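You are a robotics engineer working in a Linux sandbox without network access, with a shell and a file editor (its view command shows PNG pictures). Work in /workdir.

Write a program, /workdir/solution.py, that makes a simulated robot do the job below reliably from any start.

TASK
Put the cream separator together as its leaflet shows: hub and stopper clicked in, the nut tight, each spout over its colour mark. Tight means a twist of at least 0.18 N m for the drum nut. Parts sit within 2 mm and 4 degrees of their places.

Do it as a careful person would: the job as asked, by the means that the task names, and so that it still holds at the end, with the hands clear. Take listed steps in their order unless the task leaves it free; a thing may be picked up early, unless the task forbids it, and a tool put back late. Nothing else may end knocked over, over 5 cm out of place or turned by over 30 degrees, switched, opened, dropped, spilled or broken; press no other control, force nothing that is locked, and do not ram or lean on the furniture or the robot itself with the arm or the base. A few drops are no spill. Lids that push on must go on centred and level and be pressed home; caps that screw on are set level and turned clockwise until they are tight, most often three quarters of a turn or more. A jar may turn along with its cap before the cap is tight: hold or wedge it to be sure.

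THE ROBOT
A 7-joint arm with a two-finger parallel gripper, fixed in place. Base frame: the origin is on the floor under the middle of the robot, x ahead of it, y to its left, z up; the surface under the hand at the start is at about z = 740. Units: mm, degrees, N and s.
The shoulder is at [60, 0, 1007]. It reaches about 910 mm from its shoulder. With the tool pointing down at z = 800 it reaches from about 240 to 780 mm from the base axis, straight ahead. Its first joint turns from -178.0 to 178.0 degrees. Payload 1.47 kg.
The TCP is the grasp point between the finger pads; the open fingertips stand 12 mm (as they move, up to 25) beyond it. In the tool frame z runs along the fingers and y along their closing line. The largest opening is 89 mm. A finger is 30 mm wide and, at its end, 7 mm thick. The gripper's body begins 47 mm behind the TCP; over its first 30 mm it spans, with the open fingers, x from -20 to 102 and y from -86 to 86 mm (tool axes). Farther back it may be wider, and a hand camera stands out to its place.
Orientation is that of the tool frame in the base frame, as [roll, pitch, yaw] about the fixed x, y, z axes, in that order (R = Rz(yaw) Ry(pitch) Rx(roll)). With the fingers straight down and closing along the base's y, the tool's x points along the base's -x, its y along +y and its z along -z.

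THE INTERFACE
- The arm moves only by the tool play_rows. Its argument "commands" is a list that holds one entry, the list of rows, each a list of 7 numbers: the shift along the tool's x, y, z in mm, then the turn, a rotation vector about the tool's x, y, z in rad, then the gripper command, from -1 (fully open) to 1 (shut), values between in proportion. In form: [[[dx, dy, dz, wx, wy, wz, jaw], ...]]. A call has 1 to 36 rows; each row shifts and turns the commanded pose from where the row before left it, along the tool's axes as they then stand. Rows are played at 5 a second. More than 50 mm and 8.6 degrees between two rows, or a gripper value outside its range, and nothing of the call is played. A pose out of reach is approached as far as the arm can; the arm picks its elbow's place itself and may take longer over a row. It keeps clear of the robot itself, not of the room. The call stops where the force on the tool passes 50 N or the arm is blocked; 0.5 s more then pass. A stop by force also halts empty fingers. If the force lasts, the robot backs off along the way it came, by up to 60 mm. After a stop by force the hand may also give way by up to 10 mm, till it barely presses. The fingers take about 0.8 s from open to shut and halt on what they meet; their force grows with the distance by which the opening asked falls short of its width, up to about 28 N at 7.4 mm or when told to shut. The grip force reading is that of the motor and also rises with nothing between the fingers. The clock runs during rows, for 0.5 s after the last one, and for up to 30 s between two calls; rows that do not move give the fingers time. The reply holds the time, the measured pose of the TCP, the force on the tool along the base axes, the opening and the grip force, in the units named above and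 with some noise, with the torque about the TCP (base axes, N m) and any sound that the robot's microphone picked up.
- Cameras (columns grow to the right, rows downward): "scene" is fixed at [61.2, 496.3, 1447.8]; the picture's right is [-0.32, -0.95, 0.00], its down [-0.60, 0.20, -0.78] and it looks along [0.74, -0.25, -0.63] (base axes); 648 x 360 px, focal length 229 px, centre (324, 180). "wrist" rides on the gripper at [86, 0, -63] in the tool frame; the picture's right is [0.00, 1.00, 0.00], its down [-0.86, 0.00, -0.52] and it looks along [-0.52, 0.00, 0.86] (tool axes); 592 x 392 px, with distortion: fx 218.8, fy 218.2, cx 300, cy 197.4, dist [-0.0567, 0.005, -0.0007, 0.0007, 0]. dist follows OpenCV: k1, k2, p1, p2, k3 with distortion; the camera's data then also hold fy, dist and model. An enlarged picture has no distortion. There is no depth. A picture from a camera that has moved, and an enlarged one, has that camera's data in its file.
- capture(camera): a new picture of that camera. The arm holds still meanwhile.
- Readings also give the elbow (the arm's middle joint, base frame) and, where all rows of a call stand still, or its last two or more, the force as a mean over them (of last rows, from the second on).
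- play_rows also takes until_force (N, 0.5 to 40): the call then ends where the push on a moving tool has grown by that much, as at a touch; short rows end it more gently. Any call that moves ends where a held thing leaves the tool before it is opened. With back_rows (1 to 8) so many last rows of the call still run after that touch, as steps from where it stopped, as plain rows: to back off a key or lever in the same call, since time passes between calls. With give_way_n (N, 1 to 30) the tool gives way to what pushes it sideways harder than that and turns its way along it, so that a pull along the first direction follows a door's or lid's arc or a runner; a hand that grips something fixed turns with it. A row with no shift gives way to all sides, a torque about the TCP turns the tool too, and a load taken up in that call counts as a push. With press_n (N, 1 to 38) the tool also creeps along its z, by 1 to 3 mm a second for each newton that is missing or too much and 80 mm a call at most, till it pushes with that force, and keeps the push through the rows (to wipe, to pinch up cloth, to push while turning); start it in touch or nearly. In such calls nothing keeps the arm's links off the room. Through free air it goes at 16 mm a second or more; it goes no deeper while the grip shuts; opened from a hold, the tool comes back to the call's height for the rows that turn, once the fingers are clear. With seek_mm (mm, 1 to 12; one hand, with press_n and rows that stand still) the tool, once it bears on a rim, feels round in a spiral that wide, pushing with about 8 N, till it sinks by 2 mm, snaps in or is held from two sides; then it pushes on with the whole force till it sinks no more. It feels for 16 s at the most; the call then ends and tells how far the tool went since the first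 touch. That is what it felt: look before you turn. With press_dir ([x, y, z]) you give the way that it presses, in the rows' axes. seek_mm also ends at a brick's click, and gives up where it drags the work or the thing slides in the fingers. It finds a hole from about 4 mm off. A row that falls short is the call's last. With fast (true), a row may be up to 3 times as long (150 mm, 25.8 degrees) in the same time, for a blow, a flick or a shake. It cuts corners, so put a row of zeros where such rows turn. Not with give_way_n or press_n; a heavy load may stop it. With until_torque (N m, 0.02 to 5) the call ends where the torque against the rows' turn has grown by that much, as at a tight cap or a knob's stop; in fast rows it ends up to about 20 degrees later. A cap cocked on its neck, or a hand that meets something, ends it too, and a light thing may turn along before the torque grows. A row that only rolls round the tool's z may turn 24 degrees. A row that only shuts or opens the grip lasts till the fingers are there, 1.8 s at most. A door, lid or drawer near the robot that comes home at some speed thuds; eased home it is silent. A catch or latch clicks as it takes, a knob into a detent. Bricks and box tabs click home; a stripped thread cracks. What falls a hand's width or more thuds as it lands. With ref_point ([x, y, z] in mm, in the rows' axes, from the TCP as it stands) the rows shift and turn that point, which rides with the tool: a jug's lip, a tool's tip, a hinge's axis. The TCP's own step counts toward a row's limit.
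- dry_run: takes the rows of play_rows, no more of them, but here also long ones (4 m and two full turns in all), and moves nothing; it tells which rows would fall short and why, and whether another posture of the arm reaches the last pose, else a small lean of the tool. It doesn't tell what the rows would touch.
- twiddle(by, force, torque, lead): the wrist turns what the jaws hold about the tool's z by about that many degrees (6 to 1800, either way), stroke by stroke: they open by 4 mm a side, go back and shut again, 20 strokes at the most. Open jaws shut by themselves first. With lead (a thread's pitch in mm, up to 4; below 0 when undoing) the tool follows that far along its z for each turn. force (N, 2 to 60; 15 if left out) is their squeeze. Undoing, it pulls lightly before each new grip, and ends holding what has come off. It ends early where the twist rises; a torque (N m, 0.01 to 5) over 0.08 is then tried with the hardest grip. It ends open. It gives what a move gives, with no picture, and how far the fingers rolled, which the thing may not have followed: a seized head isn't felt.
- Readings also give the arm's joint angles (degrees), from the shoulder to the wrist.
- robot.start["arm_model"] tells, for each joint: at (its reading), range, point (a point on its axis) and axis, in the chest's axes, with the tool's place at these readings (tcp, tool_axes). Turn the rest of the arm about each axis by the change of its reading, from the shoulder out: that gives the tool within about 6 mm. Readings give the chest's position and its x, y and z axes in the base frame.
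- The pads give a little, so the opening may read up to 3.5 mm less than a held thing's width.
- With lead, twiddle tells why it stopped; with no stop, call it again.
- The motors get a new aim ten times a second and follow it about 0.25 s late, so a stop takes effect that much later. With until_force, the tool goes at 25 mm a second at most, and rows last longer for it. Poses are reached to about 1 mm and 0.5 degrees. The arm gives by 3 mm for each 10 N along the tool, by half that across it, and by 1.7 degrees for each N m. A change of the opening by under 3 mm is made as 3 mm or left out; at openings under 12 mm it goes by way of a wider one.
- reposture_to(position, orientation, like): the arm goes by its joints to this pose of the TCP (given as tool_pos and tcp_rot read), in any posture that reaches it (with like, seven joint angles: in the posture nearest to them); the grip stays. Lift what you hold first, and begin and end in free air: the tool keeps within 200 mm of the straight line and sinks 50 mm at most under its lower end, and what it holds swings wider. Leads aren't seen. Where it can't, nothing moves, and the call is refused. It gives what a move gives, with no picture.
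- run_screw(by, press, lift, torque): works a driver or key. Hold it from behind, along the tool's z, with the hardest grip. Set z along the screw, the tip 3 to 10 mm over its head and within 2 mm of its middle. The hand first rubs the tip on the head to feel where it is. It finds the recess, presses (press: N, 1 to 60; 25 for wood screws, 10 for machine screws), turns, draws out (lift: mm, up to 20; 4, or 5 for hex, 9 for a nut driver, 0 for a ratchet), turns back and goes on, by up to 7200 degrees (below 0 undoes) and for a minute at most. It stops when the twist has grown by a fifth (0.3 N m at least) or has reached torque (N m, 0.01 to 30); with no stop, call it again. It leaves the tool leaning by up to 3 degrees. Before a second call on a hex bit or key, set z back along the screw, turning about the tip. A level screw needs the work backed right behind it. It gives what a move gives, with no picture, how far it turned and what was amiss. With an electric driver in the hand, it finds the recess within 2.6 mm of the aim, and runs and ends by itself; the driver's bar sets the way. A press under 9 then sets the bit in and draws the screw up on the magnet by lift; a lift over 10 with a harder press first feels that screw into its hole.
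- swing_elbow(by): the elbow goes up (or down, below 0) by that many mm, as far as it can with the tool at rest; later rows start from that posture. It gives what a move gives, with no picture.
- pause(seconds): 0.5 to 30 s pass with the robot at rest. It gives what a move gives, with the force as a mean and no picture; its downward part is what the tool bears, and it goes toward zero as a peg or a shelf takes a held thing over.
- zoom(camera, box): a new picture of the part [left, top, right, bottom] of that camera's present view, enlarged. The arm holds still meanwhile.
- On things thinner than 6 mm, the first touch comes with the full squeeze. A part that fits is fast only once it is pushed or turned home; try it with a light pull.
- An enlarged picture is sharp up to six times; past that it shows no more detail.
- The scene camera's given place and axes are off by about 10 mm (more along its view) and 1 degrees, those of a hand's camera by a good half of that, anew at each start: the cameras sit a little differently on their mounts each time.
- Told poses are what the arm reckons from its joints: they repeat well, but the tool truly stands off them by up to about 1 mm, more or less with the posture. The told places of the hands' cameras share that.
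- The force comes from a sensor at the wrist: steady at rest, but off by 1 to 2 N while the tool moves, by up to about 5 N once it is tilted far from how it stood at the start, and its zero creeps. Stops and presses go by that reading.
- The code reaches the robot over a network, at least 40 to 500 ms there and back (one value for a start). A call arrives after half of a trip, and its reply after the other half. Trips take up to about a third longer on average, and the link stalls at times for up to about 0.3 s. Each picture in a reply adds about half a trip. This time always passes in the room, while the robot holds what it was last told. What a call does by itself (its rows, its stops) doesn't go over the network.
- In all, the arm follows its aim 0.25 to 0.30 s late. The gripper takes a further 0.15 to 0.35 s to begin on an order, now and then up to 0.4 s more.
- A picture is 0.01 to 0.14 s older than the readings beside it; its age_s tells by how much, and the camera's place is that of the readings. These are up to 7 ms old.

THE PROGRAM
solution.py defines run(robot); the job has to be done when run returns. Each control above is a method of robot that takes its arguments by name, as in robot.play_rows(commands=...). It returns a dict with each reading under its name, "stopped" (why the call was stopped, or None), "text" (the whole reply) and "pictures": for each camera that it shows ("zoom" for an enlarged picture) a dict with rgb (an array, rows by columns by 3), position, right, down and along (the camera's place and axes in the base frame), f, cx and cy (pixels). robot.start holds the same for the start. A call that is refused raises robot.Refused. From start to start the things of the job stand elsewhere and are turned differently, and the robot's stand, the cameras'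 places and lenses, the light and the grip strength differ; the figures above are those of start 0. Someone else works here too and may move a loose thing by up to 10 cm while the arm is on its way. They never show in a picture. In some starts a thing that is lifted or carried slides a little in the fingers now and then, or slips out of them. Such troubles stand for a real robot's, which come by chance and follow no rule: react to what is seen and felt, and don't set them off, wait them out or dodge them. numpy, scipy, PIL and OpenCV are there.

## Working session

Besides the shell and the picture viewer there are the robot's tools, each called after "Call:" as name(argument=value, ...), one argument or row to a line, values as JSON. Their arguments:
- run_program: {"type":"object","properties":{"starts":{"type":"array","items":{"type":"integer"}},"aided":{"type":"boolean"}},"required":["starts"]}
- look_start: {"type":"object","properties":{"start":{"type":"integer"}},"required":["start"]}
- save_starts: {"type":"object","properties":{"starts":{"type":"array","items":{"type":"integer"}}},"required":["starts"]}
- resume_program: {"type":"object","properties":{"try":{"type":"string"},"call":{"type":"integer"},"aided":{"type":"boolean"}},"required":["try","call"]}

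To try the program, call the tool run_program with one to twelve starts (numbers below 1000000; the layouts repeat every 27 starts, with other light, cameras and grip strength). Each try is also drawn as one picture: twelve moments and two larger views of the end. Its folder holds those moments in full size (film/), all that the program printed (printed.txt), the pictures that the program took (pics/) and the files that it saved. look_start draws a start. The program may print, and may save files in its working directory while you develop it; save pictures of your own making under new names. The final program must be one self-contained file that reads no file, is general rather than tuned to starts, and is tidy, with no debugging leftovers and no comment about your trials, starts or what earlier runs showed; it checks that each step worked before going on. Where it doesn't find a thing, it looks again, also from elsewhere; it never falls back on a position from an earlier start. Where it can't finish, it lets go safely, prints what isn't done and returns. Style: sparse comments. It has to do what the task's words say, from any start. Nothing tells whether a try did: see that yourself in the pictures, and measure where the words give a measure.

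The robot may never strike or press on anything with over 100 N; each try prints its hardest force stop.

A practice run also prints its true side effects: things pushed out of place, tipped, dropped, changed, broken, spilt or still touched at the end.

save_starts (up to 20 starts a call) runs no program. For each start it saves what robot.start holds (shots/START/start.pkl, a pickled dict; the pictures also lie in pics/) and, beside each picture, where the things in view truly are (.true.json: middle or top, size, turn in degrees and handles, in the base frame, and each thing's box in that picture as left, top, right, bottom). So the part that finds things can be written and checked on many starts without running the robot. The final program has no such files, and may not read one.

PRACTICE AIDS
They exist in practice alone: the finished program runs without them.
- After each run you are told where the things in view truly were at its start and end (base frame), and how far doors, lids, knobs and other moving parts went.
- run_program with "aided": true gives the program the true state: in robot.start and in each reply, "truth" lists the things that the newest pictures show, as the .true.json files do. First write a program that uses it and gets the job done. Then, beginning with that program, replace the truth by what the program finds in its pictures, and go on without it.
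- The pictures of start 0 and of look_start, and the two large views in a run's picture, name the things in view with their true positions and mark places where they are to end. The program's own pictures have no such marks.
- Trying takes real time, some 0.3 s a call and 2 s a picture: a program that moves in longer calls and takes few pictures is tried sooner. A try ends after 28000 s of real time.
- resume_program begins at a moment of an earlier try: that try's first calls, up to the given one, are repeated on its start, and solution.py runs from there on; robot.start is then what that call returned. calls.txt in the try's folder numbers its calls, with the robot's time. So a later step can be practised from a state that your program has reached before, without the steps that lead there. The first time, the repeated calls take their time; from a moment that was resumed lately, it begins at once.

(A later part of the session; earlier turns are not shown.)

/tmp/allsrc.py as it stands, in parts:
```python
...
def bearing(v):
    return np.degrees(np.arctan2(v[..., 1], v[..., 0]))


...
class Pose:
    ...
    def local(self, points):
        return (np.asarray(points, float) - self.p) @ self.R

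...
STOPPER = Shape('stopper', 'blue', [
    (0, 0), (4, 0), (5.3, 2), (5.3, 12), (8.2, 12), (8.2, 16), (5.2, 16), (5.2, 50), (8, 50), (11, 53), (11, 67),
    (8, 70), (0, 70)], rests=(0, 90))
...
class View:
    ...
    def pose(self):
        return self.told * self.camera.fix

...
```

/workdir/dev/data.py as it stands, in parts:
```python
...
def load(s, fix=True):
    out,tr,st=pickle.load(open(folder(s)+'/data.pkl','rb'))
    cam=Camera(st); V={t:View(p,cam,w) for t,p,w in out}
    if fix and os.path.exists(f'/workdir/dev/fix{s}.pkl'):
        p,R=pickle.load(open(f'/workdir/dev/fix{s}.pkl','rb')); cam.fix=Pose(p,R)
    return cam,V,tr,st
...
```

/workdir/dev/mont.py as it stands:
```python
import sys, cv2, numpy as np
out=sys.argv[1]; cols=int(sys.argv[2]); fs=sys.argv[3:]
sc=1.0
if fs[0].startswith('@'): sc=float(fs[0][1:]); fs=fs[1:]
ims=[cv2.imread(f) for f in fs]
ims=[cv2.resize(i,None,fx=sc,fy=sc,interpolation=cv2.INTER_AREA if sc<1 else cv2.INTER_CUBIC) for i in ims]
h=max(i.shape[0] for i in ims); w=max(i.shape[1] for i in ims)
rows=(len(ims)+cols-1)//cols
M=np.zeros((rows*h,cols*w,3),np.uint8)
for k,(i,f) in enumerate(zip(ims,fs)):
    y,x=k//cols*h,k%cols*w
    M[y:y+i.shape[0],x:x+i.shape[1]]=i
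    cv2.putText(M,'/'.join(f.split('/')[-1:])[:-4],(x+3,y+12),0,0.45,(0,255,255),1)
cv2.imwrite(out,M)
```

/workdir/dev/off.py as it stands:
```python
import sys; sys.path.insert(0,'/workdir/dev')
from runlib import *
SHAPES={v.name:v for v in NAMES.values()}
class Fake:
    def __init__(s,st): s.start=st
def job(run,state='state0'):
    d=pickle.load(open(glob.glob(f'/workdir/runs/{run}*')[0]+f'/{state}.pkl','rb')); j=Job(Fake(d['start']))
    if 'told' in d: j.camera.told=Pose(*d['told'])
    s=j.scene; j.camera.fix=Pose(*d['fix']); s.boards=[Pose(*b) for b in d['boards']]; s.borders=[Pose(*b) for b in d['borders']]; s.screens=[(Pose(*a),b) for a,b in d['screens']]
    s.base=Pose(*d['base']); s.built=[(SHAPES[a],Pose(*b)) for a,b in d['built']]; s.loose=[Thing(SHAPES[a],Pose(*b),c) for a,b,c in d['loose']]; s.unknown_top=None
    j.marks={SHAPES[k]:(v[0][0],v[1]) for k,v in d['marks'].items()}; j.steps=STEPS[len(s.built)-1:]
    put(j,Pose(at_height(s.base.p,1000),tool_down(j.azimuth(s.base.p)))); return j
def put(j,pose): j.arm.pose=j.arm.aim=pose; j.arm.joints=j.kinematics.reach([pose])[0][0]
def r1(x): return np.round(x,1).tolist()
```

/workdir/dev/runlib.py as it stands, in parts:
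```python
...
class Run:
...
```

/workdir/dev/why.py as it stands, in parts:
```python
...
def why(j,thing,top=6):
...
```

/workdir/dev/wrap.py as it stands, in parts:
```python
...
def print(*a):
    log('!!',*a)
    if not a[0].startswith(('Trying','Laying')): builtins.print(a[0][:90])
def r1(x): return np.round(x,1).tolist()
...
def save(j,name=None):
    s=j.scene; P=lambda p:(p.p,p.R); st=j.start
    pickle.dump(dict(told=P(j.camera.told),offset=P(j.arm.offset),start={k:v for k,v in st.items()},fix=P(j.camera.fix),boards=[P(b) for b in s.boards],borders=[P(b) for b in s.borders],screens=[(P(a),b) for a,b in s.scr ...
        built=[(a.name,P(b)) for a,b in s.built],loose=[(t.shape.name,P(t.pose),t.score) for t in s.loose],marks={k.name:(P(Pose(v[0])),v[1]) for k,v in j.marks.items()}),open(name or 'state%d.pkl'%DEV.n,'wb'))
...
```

```bash
cd /workdir && grep -n -i "stopper" runs/063_start17/log.txt | cut -c1-220 | head -30; ls runs/063_start17 | head -40; cat dev/wrap.py
```

```text
10:[ 226| 74]     stopper [880.3, 180.1, 755.4] 0.69 no truth
238:[1605|555]   plan stopper None
239:[1605|555]   plan stopper None
240:[1605|555] !! Trying again: there is no way to take the stopper.
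241:[1622|559] search ['stopper'] [('stopper', [879.2, 181.0, 757.4], '0.59', 'no truth')]
242:[1622|559]   plan stopper None
243:[1622|559]   plan stopper None
244:[1622|559] !! Trying again: there is no way to take the stopper.
245:[1637|563] search ['stopper'] [('stopper', [880.3, 180.1, 754.8], '0.73', 'no truth')]
246:[1637|563]   plan stopper None
247:[1637|563]   plan stopper None
248:[1637|563] !! Trying again: there is no way to take the stopper.
249:[1652|567] search ['stopper'] [('stopper', [879.5, 180.5, 757.1], '0.61', 'no truth')]
250:[1652|567]   plan stopper None
251:[1652|567]   plan stopper None
252:[1652|567] !! Trying again: there is no way to take the stopper.
253:[1668|571] search ['stopper'] [('stopper', [880.0, 179.9, 755.9], '0.72', 'no truth')]
254:[1668|571]   plan stopper None
255:[1668|571]   plan stopper None
256:[1668|571] !! Trying again: there is no way to take the stopper.
257:[1683|575] search ['stopper'] [('stopper', [879.1, 180.5, 757.4], '0.60', 'no truth')]
258:[1683|575]   plan stopper None
259:[1683|575]   plan stopper None
260:[1683|575] !! Trying again: there is no way to take the stopper.
261:[1698|579] search ['stopper'] [('stopper', [880.2, 180.0, 754.5], '0.71', 'no truth')]
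262:[1698|579]   plan stopper None
263:[1698|579]   plan stopper None
264:[1698|579] !! Trying again: there is no way to take the stopper.
265:[1714|583] search ['stopper'] [('stopper', [879.4, 180.6, 757.1], '0.63', 'no truth')]
266:[1714|583]   plan stopper None
calls.txt
film
film.png
log.txt
o074_tower.jpg
o078_see_hub.jpg
o085_tower.jpg
o087_tower.jpg
o092_inspect_hub.jpg
o092_tower.jpg
o143_see_gasket.jpg
o150_tower.jpg
o152_tower.jpg
o161_tower.jpg
o171_tower.jpg
o174_see_cone_disc.jpg
o181_tower.jpg
o183_tower.jpg
o198_see_cone_disc.jpg
o206_tower.jpg
o208_tower.jpg
o223_see_cone_disc.jpg
o230_tower.jpg
o232_tower.jpg
o247_see_cone_disc.jpg
o255_tower.jpg
o257_tower.jpg
o271_see_cone_disc.jpg
o278_tower.jpg
o280_tower.jpg
o295_see_long_necked_disc.jpg
o303_tower.jpg
o305_tower.jpg
o320_see_hood.jpg
o327_tower.jpg
o329_tower.jpg
o335_inspect_hood.jpg
o335_tower.jpg
o340_tower.jpg
o343_see_nut.jpg


# ================= development wrapper (not part of the final program)
import pickle, time, traceback
NAMES={'separator housing':HOUSING,'rubber gasket':GASKET,'cone disc':DISC,'long necked disc':NECKED,'drum hood':HOOD,'skim milk spout':SKIM,'cream spout':CREAM,'float chamber':CHAMBER,'hollow float':FLOAT,'milk bowl':BOWL,'drum nut':NUT,'drum hub':HUB,'milk stopper':STOPPER}
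class DEV: t0=time.time(); truth=[]; time=0; n=0; job=None; pics=[]
import builtins
def log(*a):
    with open('log.txt','a') as f: builtins.print('[%4.0f|%3d]'%(DEV.time,DEV.n),*a,file=f)
def print(*a):
    log('!!',*a)
    if not a[0].startswith(('Trying','Laying')): builtins.print(a[0][:90])
def r1(x): return np.round(x,1).tolist()
class Spy:
    def __init__(s,robot): s._r=robot
    def __getattr__(s,k):
        f=getattr(s._r,k)
        if k in('start','Refused'): return f
        def g(**kw):
            d=f(**kw); DEV.n+=1
            if d.get('truth') and k=='zoom': DEV.truth=d['truth']
            DEV.time=d.get('time_s',DEV.time)
            extra=[l for l in d['text'].split('\n') if l.startswith(('heard','fingers rolled','strokes'))]
            if extra or (d.get('stopped') and not('until_force' in kw and 'changed by as much' in d['stopped'])): log('     .',k,DEV.n,(d.get('stopped') or '')[:70],extra,d.get('tool_pos'),'F',d.get('wrist_force'),'w',d.get('grip_width'))
            if k=='zoom': DEV.pics.append((DEV.n,d['pictures']['zoom'],DEV.job.arm.opening,d.get('truth')))
            return d
        return g
def terr(shape,pose):
    c=[]
    for t in DEV.truth:
        if NAMES.get(t['name']) is shape:
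            m=np.array(t['centre'])-(27.5*heading(t['yaw']-90) if shape.has_chute else 0); c.append((norm(pose(shape.middle)-m),pose(shape.middle)-m,t))
    if not c: return 'no truth'
    _,d,t=min(c,key=lambda x:x[0])
    return 'err %s tilt %.1f/%d'%(r1(d),pose.tilt,t['tilt'])+(' yaw %.1f'%wrap(bearing(pose.R[:,0])-t['yaw']+90) if shape.has_chute else '')
def draw(view,items,name):
    im=np.ascontiguousarray(cv2.resize(np.clip(view.rgb,0,255).astype(np.uint8)[...,::-1],None,fx=1.5,fy=1.5,interpolation=cv2.INTER_CUBIC)); items=[tuple(i) for i in items]
    for k,(sh,po) in enumerate(items):
        p,uv,n,w=view.outline(sh,po,items[:k]+items[k+1:])
        for (u,v),ww in zip(uv,w): cv2.circle(im,(int(((u+.5)*1.5-.5)*16),int(((v+.5)*1.5-.5)*16)),16,(255,0,255) if ww>.55 else (255,255,0),-1,cv2.LINE_AA,4)
    cv2.imwrite('o%03d_%s.jpg'%(DEV.n,name.replace(' ','_')),im)
def hook(name,cls=Job):
    def deco(after):
        f=getattr(cls,name)
        def g(self,*a,**k):
            r=f(self,*a,**k)
            try: after(self,r,*a,**k)
            except Exception: log(traceback.format_exc())
            return r
        setattr(cls,name,g)
    return deco
@hook('align_camera')
def _(j,r,*a): log('camera',r1(j.camera.fix.p),r1(np.degrees(rotvec(j.camera.fix.R))),'base',r1(j.scene.base.p),terr(HOUSING,j.scene.base))
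@hook('get_bearings')
def _(j,r): log('register',r1(j.camera.told.p),r1(j.arm.offset.p),np.degrees(rotvec(j.arm.offset.R)).round(2))
@hook('survey')
def _(j,views,*a):
    T={}
    for n,p,w,tr in DEV.pics[-len(views):]:
        for t in tr or []: T[t['name'],tuple(t['centre'])]=t
    DEV.truth=list(T.values())
    log('survey; boards',[(r1(b.p[:2]),r1(bearing(b.R[:,0]))) for b in j.scene.boards],'screens',[r1(b.local(s[0].p)[:2]) for b,s in zip(j.scene.boards+j.scene.boards[1:],j.scene.screens)])
    if len(j.steps)==16: save(j,'state0.pkl')
    for t in j.scene.loose: log('   ',t.shape.name,r1(t.middle),'%.2f'%t.score,terr(*t))
@hook('search')
def _(j,r,shapes,*a): log('search',[s.name for s in shapes],[(t.shape.name,r1(t.middle),'%.2f'%t.score,terr(*t)) for t in r])
@hook('search_tower')
def _(j,r,shape,h): log('search_tower',shape.name,[(r1(t.middle-j.scene.base.p),'%.2f'%t.score,terr(*t)) for t in sorted(r,key=lambda t:-t.score)[:2]])
@hook('fits',Grip)
def _(g,r,w):
    if not r: log('  unfit',g.width,w)
@hook('plan')
def _(j,r,thing,seats=()):
    w,c=r
    if w is None: return log('  plan',thing.shape.name,None)
    T=thing.pose*w.tool; log('  plan',thing.shape.name,'cost %.1f'%c,'w',w.grip.width,'lean %.0f'%angle(w.tool.axis,-UP),'tool tilt %.0f'%angle(T.axis,-UP),r1(T.p),'q',np.degrees(j.kinematics.reach([T])[0][0]).round().astype(int).tolist())
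_settle=settle
def settle(*a,**k):
    DEV.settled=_settle(*a,**k); return DEV.settled
_confirm=Job.confirm
def confirm(j,thing):
    try:
        r=_confirm(j,thing); log('  confirm',thing.shape.name,'moved %.1f'%r,'%.2f'%DEV.settled.score,terr(*thing)); draw(thing.views[0],[thing]+j.scene.others(thing)+j.scene.pegs,'see_'+thing.shape.name); return r
    except Mishap:
        log('  confirm FAILED %.2f'%DEV.settled.score,terr(*DEV.settled)); draw(DEV.settled.views[0],[DEV.settled],'miss_'+thing.shape.name); raise
Job.confirm=confirm
@hook('close_on')
def _(j,r,thing,way): tool=thing.pose*way.tool; log('  gripped w',j.arm.opening,'reach',way.reach,'short %.1f'%((tool.p-j.arm.pose.p)@tool.axis),'q',np.degrees(j.arm.joints).round().astype(int).tolist())
_polish=polish
def polish(*a,**k):
    DEV.best=_polish(*a,**k); return DEV.best
_sight=Job.sight_held
def sight_held(j,view):
    old=j.held.pose; r=_sight(j,view); sh,po=j.held
    log('  held %.2f'%DEV.best.score,'shift',r1(po(sh.middle)-old(sh.middle)),'turn %.1f'%angle(po.axis,old.axis),terr(sh,view.tool*po)); DEV.hv=view; return r
Job.sight_held=sight_held
DEV.moves=[]
for _n in('move','feel'):
    def _w(f,_n=_n):
        def g(arm,*poses,**k):
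            a=arm.pose; r=f(arm,*poses,**k)
            if poses: DEV.moves.append((DEV.n,_n,a.p,a.R,poses[-1].p,poses[-1].R,arm.pose.p,arm.pose.R,arm.force,arm.stopped))
            return r
        return g
    setattr(Arm,_n,_w(getattr(Arm,_n)))
_fit=fit
def fit(*a,**k):
    DEV.fitted=_fit(*a,**k); return DEV.fitted
@hook('place_tower')
def _(j,r,views,*a,**k):
    log('  tower',r,'%.2f'%DEV.fitted[1],r1(j.scene.base.p),terr(HOUSING,j.scene.base))
    if views: draw(views[-1],j.scene.others()+list(k.get('others',())),'tower')
@hook('lower')
def _(j,r,h,*a): log('  lowered',r,[r1(m[6]-j.goal(h).p) for m in DEV.moves if m[1]=='feel' and m[0]>DEV.sighted],'F',r1(j.arm.force),'w',j.arm.opening)
@hook('sight')
def _(j,r,*a): DEV.sighted=DEV.n
@hook('inspect')
def _(j,r,shape,h):
    t,ok=r; log('  inspect',ok,'%.2f'%t.score,r1(t.pose.p-j.scene.base.p-UP*h),terr(*t),'views',len(t.views)); draw(t.views[-1],[t],'inspect_'+shape.name)
@hook('gauge')
def _(j,r,*a):
    s=j.scene; log('  gauge',[(int(bearing(v.pose.p-s.base.p)-j.azimuth(s.base.p)),int(angle(v.pose.p-s.base((0,0,s.top/2)),UP))) for v in r],terr(HOUSING,s.base)[:22],' '.join('%s %+.1f%+.1f'%(a.name[:7],*b.p[:2]) for a,b in s.showing if a in ROAMING))
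@hook('nudge')
def _(j,r,sh,seat,off): log('  nudge %.0f'%off,r1(seat-j.scene.base.p))
@hook('pinch_gasket')
def _(j,r,p,off): log('  pinched',r1(off))
@hook('centre_gasket')
def _(j,r,*a): log('  centred',r)
@hook('roll_down')
def _(j,r,pose): log('  rolled from %.0f'%pose.tilt,'F',r1(j.arm.force))
@hook('lay_down')
def _(j,r,*a): log('  laid',r1(j.arm.pose.p),'tool tilt %.0f'%angle(j.arm.pose.axis,-UP))
@hook('touch')
def _(j,r,pose,level): log('  touch',level,'%+.1f'%r)
@hook('find_mark')
def _(j,r,shape):
    r=j.marks[shape][1]; h=[t for t in DEV.truth if t['name']=='separator housing']; log('  mark %.1f'%r,'rel %.1f'%wrap(r-h[0]['yaw']+90) if h else '')
@hook('sight_chute')
def _(j,r,sh,pl,views): log('  chute',sh.name,'%+.1f'%r,terr(sh,j.scene.base*pl))
@hook('turn_spout')
def _(j,r,sh,pl,off): log('  turned',sh.name,'%+.1f'%off,'tool tilt %.0f'%angle(j.arm.pose.axis,-UP))
@hook('holds_twist')
def _(j,r): log('  twist',r)
SHAPES={v.name:v for v in NAMES.values()}
def save(j,name=None):
    s=j.scene; P=lambda p:(p.p,p.R); st=j.start
    pickle.dump(dict(told=P(j.camera.told),offset=P(j.arm.offset),start={k:v for k,v in st.items()},fix=P(j.camera.fix),boards=[P(b) for b in s.boards],borders=[P(b) for b in s.borders],screens=[(P(a),b) for a,b in s.screens],base=P(s.base),
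        built=[(a.name,P(b)) for a,b in s.built],loose=[(t.shape.name,P(t.pose),t.score) for t in s.loose],marks={k.name:(P(Pose(v[0])),v[1]) for k,v in j.marks.items()}),open(name or 'state%d.pkl'%DEV.n,'wb'))
def restore(j,d):
    if 'told' in d: j.camera.told=Pose(*d['told']); j.arm.offset=Pose(*d['offset'])
    s=j.scene; j.camera.fix=Pose(*d['fix']); s.boards=[Pose(*b) for b in d['boards']]; s.borders=[Pose(*b) for b in d['borders']]; s.screens=[(Pose(*a),b) for a,b in d['screens']]
    s.base=Pose(*d['base']); s.built=[(SHAPES[a],Pose(*b)) for a,b in d['built']]; s.loose=[Thing(SHAPES[a],Pose(*b),c) for a,b,c in d['loose']]; s.unknown_top=None
    j.marks={SHAPES[k]:(v[0][0],v[1]) for k,v in d['marks'].items()}; j.steps=STEPS[len(s.built)-1:]
@hook('mount')
def _(j,r,shape,h): log('== MOUNTED',shape.name,h,'call',DEV.n); save(j)
_run=run
def run(robot):
    init=Job.__init__
    def init2(j,r):
        DEV.job=j
        if 'RESUME' in globals():
            now=r.start; d=pickle.load(open(RESUME if isinstance(RESUME,str) else RESUME[min(RESUME,key=lambda t:abs(t-now['time_s']))],'rb')); r.start=d['start']; init(j,r); j.arm.note(now); j.arm.jaw=max(-1.,1-2*j.arm.opening/88.8); restore(j,d); j.arm.note(now); j.get_bearings=lambda:None
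            j.survey=lambda *a,**k:j.__dict__.pop('survey')
        else: init(j,r)
        j.start=r.start
        if 'tweak' in globals(): tweak(j)
    Job.__init__=init2
    try: _run(Spy(robot))
    except Exception: log(traceback.format_exc()); builtins.print('CRASH')
    finally:
        Job.__init__=init
        j=DEV.job; pickle.dump(dict(moves=DEV.moves,pics=DEV.pics,start=j.start,told=(j.camera.told.p,j.camera.told.R),fix=(j.camera.fix.p,j.camera.fix.R)),open('pics.pkl','wb')); log('end, real %.0f s'%(time.time()-DEV.t0))
```

```bash
cd /workdir && cat > /tmp/t.py <<'E'
from why import *
j=job('063_start17','state555')
t=[t for t in j.scene.loose if t.shape is STOPPER][0]
why(j,t,8)
print('axis',r1(t.pose.axis),'boards',[(r1(b.p),r1(bearing(b.R[:,0]))) for b in j.scene.boards],'local',r1(j.scene.boards[1].local(t.middle)),'border',r1(j.scene.borders[1].local(t.middle)), r1(j.scene.borders[2].local(t.middle)))
r=Run('063_start17')
from PIL import Image
ks=[p[0] for p in r.pics] if isinstance(r.pics,list) else list(r.pics)
print(ks[-30:])
for k in (557,559):
    Image.fromarray(np.clip(r[k].rgb,0,255).astype('uint8')).save(f'/tmp/s{k}.png')
E
./py /tmp/t.py; ls runs/063_start17/film; python3 dev/mont.py /tmp/m.png 2 /tmp/s557.png /tmp/s559.png shots/17/pics/*scene.png runs/063_start17/film/$(ls runs/063_start17/film | tail -1); cat shots/17/pics/*scene*true.json | python3 -c "
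import json,sys
d=json.load(sys.stdin)
for t in (d if isinstance(d,list) else d['things']): print(t['name'],t.get('centre'),t.get('tilt'))"
```

```text
stopper [880.3, 180.1, 755.4] tilt 71 az -85 clear -0.2 near []
1220 ways 102 reachable 0 free
   gap 57.0 (no arm 57.0, shut 57.0) floor -3.7 own 6.0/0.0 back 17.1 lean 66 tilt 34 w 22 h 60 reach 4.5
   gap 57.0 (no arm 57.0, shut 57.0) floor -3.7 own 6.0/0.0 back 17.1 lean 66 tilt 34 w 22 h 60 reach 4.5
   gap 42.3 (no arm 57.0, shut 57.0) floor -3.7 own 6.0/0.0 back -1.4 lean 120 tilt 60 w 22 h 60 reach 4.5
   gap 42.8 (no arm 57.0, shut 57.0) floor -3.7 own 6.0/0.0 back 8.9 lean 120 tilt 60 w 22 h 60 reach 4.5
   gap 53.1 (no arm 57.0, shut 57.0) floor -3.7 own 6.0/0.0 back 10.5 lean 114 tilt 55 w 22 h 60 reach 4.5
   gap 53.5 (no arm 57.0, shut 57.0) floor -3.7 own 6.0/0.0 back 10.5 lean 114 tilt 55 w 22 h 60 reach 4.5
   gap 57.0 (no arm 57.0, shut 57.0) floor -3.7 own 6.0/0.0 back 12.1 lean 108 tilt 51 w 22 h 60 reach 4.5
   gap 57.0 (no arm 57.0, shut 57.0) floor -3.7 own 6.0/0.0 back 12.1 lean 108 tilt 51 w 22 h 60 reach 4.5
axis [0.3, -0.9, 0.3] boards [([290.8, 573.8, 750.0], -48.3), ([670.5, 163.1, 750.0], -47.0)] local [130.6, 165.2, 5.4] border [138.8, -136.4, 15.4] [-157.2, -209.3, 15.4]
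[531, 534, 541, 543, 545, 550, 553, 555, 557, 559, 561, 563, 565, 567, 569, 571, 573, 575, 577, 579, 581, 583, 585, 587, 589, 591, 593, 595, 597, 599]
00_0s.png
01_45s.png
02_104s.png
03_150s.png
04_273s.png
05_375s.png
06_594s.png
07_815s.png
08_1071s.png
09_1254s.png
10_1553s.png
11_1781s.png
separator housing [484.0, 377.0, 790.0] 0
rubber gasket [237.0, 467.0, 760.0] 0
cone disc [202.0, 411.0, 755.0] 16
cone disc [254.0, 598.0, 767.0] 0
cone disc [311.0, 534.0, 767.0] 0
cone disc [403.0, 500.0, 759.0] 0
cone disc [158.0, 655.0, 759.0] 0
long necked disc [180.0, 532.0, 770.0] 0
drum hood [407.0, 623.0, 777.0] 0
skim milk spout [561.0, 171.0, 771.0] 0
cream spout [649.0, 34.0, 771.0] 0
float chamber [321.0, 734.0, 766.0] 0
hollow float [787.0, 134.0, 758.0] 0
milk bowl [696.0, 241.0, 783.0] 0
drum hub [531.0, 559.0, 764.0] 116
drum nut [293.0, 404.0, 756.0] 0
```

View /tmp/m.png

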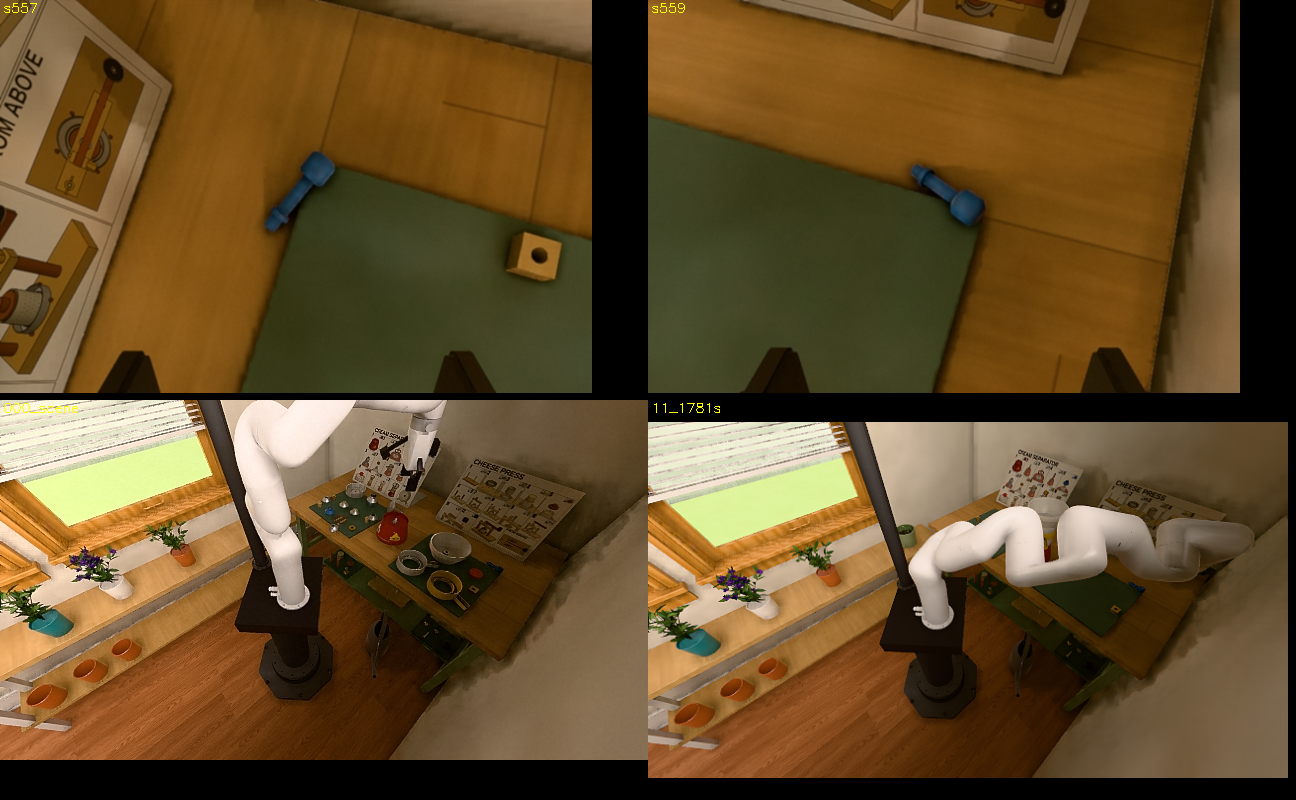

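```bash
cd /workdir && cat src/b_shapes.py; sed -n 1,133p src/a_geom.py
```

```text
# ---------------------------------------------------------------- shapes of the parts

class Shape:
    """A body of revolution, given by its section (radius, height), counter-clockwise, and bars fixed to it.

    `rests` are the tilts at which it usually lies, `falls` those at which it may also lie after a fall.
    """

    def __init__(self, name, colour, section, bars=(), bar_frame=Pose(), rests=(0,), falls=()):
        self.name, self.colour, self.rests, self.falls = name, colour, rests, falls
        self.bars, self.bar_frame = np.array(bars, float).reshape(-1, 2, 3), bar_frame
        self.has_chute = bool(bars and section)
        self.a = np.array(section, float).reshape(-1, 2)
        self.b = np.roll(self.a, -1, 0)
        self.normal = unit((self.b - self.a)[:, ::-1] * [1, -1])
        self.radius, self.height = self.a.max(0) if section else np.abs(self.bars).max((0, 1))[::2]
        self.middle = np.array([0, 0, self.height / 2])
        self.extent = np.hypot(self.radius, self.height / 2)
        self.step = np.clip(self.radius / 9, 2, 5)
        rows = [*self._round_creases(), *self._bar_creases()]
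        self.crease, self.tangent, *self.faces, self.bend = map(np.array, zip(*rows))
        self.skin, self.skin_normal = self._make_skin(self.step * 1.6)
        self.cloud = self._make_cloud()
        self.bounds = np.array([[self.cloud.min(0), self.cloud.max(0)]])
        self.girth = np.array([self.a[self.a[:, 1] >= z - 1, 0].max(initial=0) for z in range(int(self.height) + 1)])
        self.sketches = None

    def _round_creases(self):
        """Points on the creases: place, direction, the two faces' normals and the angle between them."""
        for (r, z), m, n in zip(self.a, np.roll(self.normal, 1, 0), self.normal):
            bend = np.degrees(np.arctan2(m[0] * n[1] - m[1] * n[0], m @ n))
            if r > 0 and abs(bend) > 12:
                for out in heading(np.linspace(0, 360, int(max(16, 2 * np.pi * r / self.step)), endpoint=False)):
                    yield out * r + UP * z, np.cross(UP, out), out * m[0] + UP * m[1], out * n[0] + UP * n[1], bend

    def _bar_creases(self):
        axes = self.bar_frame.R.T
        for box, k, i, j in product(self.bars, range(3), (0, 1), (0, 1)):
            length = box[1, k] - box[0, k]
            count = int(length / (self.step + length / 60) + .4)
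            for t in (np.arange(count) + .5) / max(count, 1):
                p = np.roll([box[0, k] + t * length, box[i, k - 2], box[j, k - 1]], k)
                yield self.bar_frame(p), axes[k], axes[k - 2] * (2 * i - 1), axes[k - 1] * (2 * j - 1), 90.

    def _make_skin(self, step):
        points, normals = [np.zeros((0, 3))], [np.zeros((0, 3))]
        for a, b, n in zip(self.a, self.b, self.normal):
            count = int(norm(b - a) / step + .7)
            for r, z in a + (b - a) * ((np.arange(count) + .5) / max(count, 1))[:, None]:
                if r > 0:
                    out = heading(np.linspace(0, 360, int(2 * np.pi * r / step) + 3)[1:])
                    points.append(out * r + UP * z)
                    normals.append(out * n[0] + UP * n[1])
        return np.vstack(points), np.vstack(normals)

    def _make_cloud(self):
        points = np.vstack([self.crease[self.bend > 0], self.skin])
        return points[np.unique(np.round(points / (1.5 * self.step)), axis=0, return_index=True)[1]]

    def blocks(self, points, eye):
        """Whether the body lies between each point and the eye (both in its own frame)."""
        d = eye - points
        nr, nz = self.normal.T
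        gap = np.sum(self.normal * self.a, 1) - nz * points[:, 2:]
        slope = nz * d[:, 2:]
        A = nr ** 2 * np.sum(d[:, :2] ** 2, 1)[:, None] - slope ** 2
        B = nr ** 2 * np.sum(d[:, :2] * points[:, :2], 1)[:, None] + gap * slope
        C = nr ** 2 * np.sum(points[:, :2] ** 2, 1)[:, None] - gap ** 2
        root = np.sqrt(np.maximum(B * B - A * C, 0))
        t = (np.stack([root, -root]) - B) / np.where(np.abs(A) < 1e-9, 1e-9, A)
        r = np.hypot(points[:, :1] + t * d[:, :1], points[:, 1:2] + t * d[:, 1:2]) - self.a[:, 0]
        z = points[:, 2:] + t * d[:, 2:] - self.a[:, 1]
        along = z * nr - r * nz
        on = (np.abs(r * nr + z * nz) < .01) & (along >= 0) & (along <= norm(self.b - self.a))
        hit = (on & (t > 0) & (t < 1)).any((0, 2))
        return hit | boxes_block(self.bars, self.bar_frame.local(points), self.bar_frame.local(eye))

    def edges(self, eye):
        """Points, directions and weights of the edges that show from the eye."""
        front = [np.sum(f * (eye - self.crease), 1) > 0 for f in self.faces]
        outline = (front[0] != front[1]) & (self.bend > 0)
        keep = outline | (front[0] & front[1] & (np.abs(self.bend) > 30))
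        inner = np.where(self.bend > 0, .5, .2) * np.minimum(np.abs(self.bend) / 90, 1) ** 2
        points, tangents = [self.crease[keep]], [self.tangent[keep]]
        lifts, weights = [unit(self.faces[0] + self.faces[1])[keep]], [np.where(outline, 1, inner)[keep]]
        for a, b, n in zip(self.a, self.b, self.normal):
            count = int(norm(b - a) / self.step + .3)
            cosine = n @ (a - [0, eye[2]]) / max(n[0] * np.hypot(eye[0], eye[1]), 1e-9)
            if count and n[0] > .05 and abs(cosine) < 1:
                rz = a + (b - a) * ((np.arange(count) + .5) / count)[:, None]
                for side in (-1, 1):
                    out = heading(bearing(eye) + side * np.degrees(np.arccos(cosine)))
                    points.append(out * rz[:, :1] + UP * rz[:, 1:])
                    tangents.append(np.tile(UP * n[0] - out * n[1], (count, 1)))
                    lifts.append(np.tile(out * n[0] + UP * n[1], (count, 1)))
                    weights.append(np.ones(count))
        points, tangents, lifts, weights = map(np.concatenate, (points, tangents, lifts, weights))
        keep = ~self.blocks(points + .2 * lifts, eye)
        return points[keep], tangents[keep], weights[keep]

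    def surface(self, eye):
        points = (self.skin + .2 * self.skin_normal)[np.sum(self.skin_normal * unit(eye - self.skin), 1) > .3]
        points = points[::len(points) // 120 + 1]
        return points[~self.blocks(points, eye)]

    def sketch(self, degrees):
        """A few edge points, their directions and surface points, as seen that far off the axis."""
        if self.sketches is None:
            rows = []
            for a in np.radians(np.arange(3, 180, 6)):
                eye = self.middle + 350 * np.array([np.sin(a), 0, np.cos(a)])
                (p, t, w), skin = self.edges(eye), self.surface(eye)
                w = np.cumsum(w * (norm(p[:, :2]) < self.radius + .1) * norm(np.cross(t, unit(eye - p))))
                pick = np.searchsorted(w, (np.arange(44) + .5) / 44 * w[-1])
                spread = np.linspace(0, len(skin) - 1, 16).astype(int)
                rows.append(np.vstack([p[pick], p[pick] + .5 * t[pick], skin[spread]]) - self.middle)
            self.sketches = np.float32(rows)
        return self.sketches[np.minimum(degrees // 6, 29).astype(int)]

    def lowest(self, R):
        """Height of the lowest point over the body's origin, for an orientation."""
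        return np.min(self.a[:, 1] * R[2, 2] - self.a[:, 0] * np.sqrt(max(1 - R[2, 2] ** 2, 0)))


SPIGOT = [(50.3, 6), (50.3, 0), (52.2, 0), (54.1, 2), (54.1, 6.3), (57.5, 6.3)]
SPOUT = [(36, 6)] + SPIGOT + [(57.5, 42), (54.7, 42), (54.7, 9), (38.5, 9), (38.5, 20.3), (36, 20.3)]
CHUTE = [[(0, 7.7, 0), (56, 9.9, 14.3)], [(0, -9.9, 0), (56, -7.7, 14.3)]], Pose((56, 0, 10.5), turn(Y_AXIS, 6))
CONE = [(23.5, 0), (25, 0), (25, 2.8), (13, 16.2), (12, 16.2)]

HOUSING = Shape('housing', 'red', [
    (0, 0), (76, 0), (76, 10), (57.15, 81), (57.15, 96), (54.5, 96), (54.5, 78.2), (10, 78.2), (10, 84.3),
    (3.9, 84.3), (3.9, 99.2), (3.05, 100.2), (0, 100.2)])
HUB = Shape('hub', 'grey', [
    (4.2, 16), (4.2, 1), (5, 0), (31, 0), (31, 8), (25.8, 8), (25.8, 9.8), (12, 9.8), (12, 23.7), (8.9, 23.7),
    (8.9, 60), (7.8, 60), (7.8, 80), (0, 80), (0, 16)], rests=(0, 108))
GASKET = Shape('gasket', 'red', [(27, 0), (31, 0), (31, 4), (27, 4)])
DISC = Shape('cone disc', 'grey', CONE + [(12, 18), (9.6, 18), (9.6, 13.9), (12, 13.9)], falls=(130, 180))
NECKED = Shape('long necked disc', 'blue', CONE + [(12, 24), (9.6, 24), (9.6, 13.9), (12, 13.9)], falls=(122, 180))
HOOD = Shape('hood', 'grey', [
    (27.7, 0), (31.1, 0), (31.1, 30), (17.1, 45), (17.1, 54), (13.6, 54), (13.6, 44), (27.7, 29)], falls=(90, 180))
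NUT = Shape('nut', 'yellow', [(8.6, 0), (17, 0), (17, 12), (8.6, 12)], falls=(90,))
SKIM = Shape('skim milk spout', 'grey', SPOUT, *CHUTE)
CREAM = Shape('cream spout', 'yellow', SPOUT, *CHUTE)
CHAMBER = Shape('float chamber', 'grey', [(0, 6)] + SPIGOT + [
    (57.5, 32), (54.7, 32), (54.7, 9), (28.5, 9), (28.5, 15), (26.2, 15), (26.2, 9), (0, 9)])
FLOAT = Shape('float', 'red', [(0, 0), (21, 0), (24, 3), (24, 13), (21, 16), (0, 16)], falls=(90,))
BOWL = Shape('milk bowl', 'grey', [(0, 6)] + SPIGOT + [
    (80, 46.5), (80, 66), (77, 66), (77, 47.5), (55, 9), (10.8, 9), (10.8, 25), (5.8, 25), (5.8, 9), (0, 9)])
STOPPER = Shape('stopper', 'blue', [
    (0, 0), (4, 0), (5.3, 2), (5.3, 12), (8.2, 12), (8.2, 16), (5.2, 16), (5.2, 50), (8, 50), (11, 53), (11, 67),
    (8, 70), (0, 70)], rests=(0, 90))
# These sit with some play, so their places are measured.
ROAMING = HOOD, SKIM, CREAM, CHAMBER, FLOAT, BOWL, STOPPER
PEG = Shape('peg', 'warm', [(0, 0), (12, 0), (12, 21), (7, 21), (7, 27), (0, 27)])
PEGS = [(x, -10.5, 0) for x in (-129, -43, 43, 129)] + [(x, -111, 0) for x in (-129, -43)]
SLAB = [(-164.5, -159.5, -10), (164.5, 159.5, 0)]
BOARDS = [Shape('drum board', 'green', (), [SLAB, [(26, -144, 0), (32, -78, 8)], [(54, -144, 0), (60, -78, 8)]]),
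          Shape('spout board', 'green', (), [SLAB, [(121, -34, 0), (149, -6, 15)]])]

"""Assembles the cream separator, finding every part with the wrist camera."""
from collections import Counter
from functools import cached_property
from itertools import product
from typing import NamedTuple

import cv2
import numpy as np
from scipy.optimize import least_squares
from scipy.spatial import cKDTree
from scipy.spatial.transform import Rotation

UP = np.array([0., 0., 1.])
X_AXIS, Y_AXIS = np.eye(3)[:2]
TABLE, MAT = 740., 750.


# ---------------------------------------------------------------- geometry

def unit(v):
    v = np.asarray(v, float)
    return v / np.maximum(np.linalg.norm(v, axis=-1, keepdims=True), 1e-12)


def norm(v):
    return np.linalg.norm(v, axis=-1)


def spin(rotvec):
    return Rotation.from_rotvec(rotvec).as_matrix()


def turn(axis, degrees):
    return spin(unit(axis) * np.radians(degrees))


def rotvec(R):
    return Rotation.from_matrix(R).as_rotvec()


def heading(degrees):
    a = np.radians(degrees)
    return np.stack([np.cos(a), np.sin(a), 0 * a], -1)


def bearing(v):
    return np.degrees(np.arctan2(v[..., 1], v[..., 0]))


def wrap(degrees):
    return (degrees + 180) % 360 - 180


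def angle(a, b):
    return np.degrees(np.arccos(np.clip(np.sum(unit(a) * unit(b), -1), -1, 1)))


def at_height(p, z):
    return np.array([p[0], p[1], z], float)


def swing(a, b):
    """The shortest rotation that takes direction a to direction b."""
    axis = np.cross(a, b)
    if norm(axis) < 1e-9:
        axis = np.cross(a, X_AXIS if abs(a[0]) < .9 else Y_AXIS)
    return turn(axis, angle(a, b))


def tool_down(yaw, pitch=0.):
    """Fingers down with the camera toward `yaw`, then leaning by `pitch` to point that way."""
    x = heading(yaw)
    return np.c_[x, np.cross(-UP, x), -UP] @ turn(Y_AXIS, pitch)


class Pose:
    def __init__(self, p=(0, 0, 0), R=np.eye(3)):
        self.p, self.R = np.array(p, float), np.array(R, float)

    @property
    def axis(self):
        return self.R[:, 2]

    @property
    def tilt(self):
        return float(angle(self.axis, UP))

    def __call__(self, points):
        return np.asarray(points, float) @ self.R.T + self.p

    def __mul__(self, other):
        return Pose(self(other.p), self.R @ other.R)

    def local(self, points):
        return (np.asarray(points, float) - self.p) @ self.R

    def inverse(self):
        return Pose(-self.p @ self.R, self.R.T)

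    def shifted(self, d):
        return Pose(self.p + d, self.R)

    def turned(self, R, about):
        return Pose(about + R @ (self.p - about), R @ self.R)


def corners(boxes):
    return np.stack([boxes[:, [i, j, k], [0, 1, 2]] for i in (0, 1) for j in (0, 1) for k in (0, 1)], 1)


def box_distance(points, boxes):
    """Signed distance of each point from the nearest of the boxes (low and high corner)."""
    p = points[..., None, :]
    d = np.maximum(boxes[:, 0] - p, p - boxes[:, 1])
    return (norm(np.maximum(d, 0)) + np.minimum(d.max(-1), 0)).min(-1)


def height_over(points, boxes):
    """How far each point keeps above the boxes, or from them where it is beside them."""
    p = points[..., None, :]
    beside = norm(np.maximum(np.maximum(boxes[:, 0] - p, p - boxes[:, 1])[..., :2], 0)) - 2
    over = p[..., 2] - boxes[:, 1, 2]
    return np.where(beside < 0, over, np.hypot(beside, np.maximum(over, 0))).min(-1)


def boxes_block(boxes, points, eye):
    """Whether any box lies on the line from each point to the eye."""
    d = eye - points
    d = np.where(np.abs(d) < 1e-9, 1e-9, d)[:, None]
    a, b = (boxes[:, 0] - points[:, None]) / d, (boxes[:, 1] - points[:, None]) / d
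    near, far = np.minimum(a, b).max(-1), np.maximum(a, b).min(-1)
    return ((near < far) & (far > 0) & (near < 1)).any(1)
```

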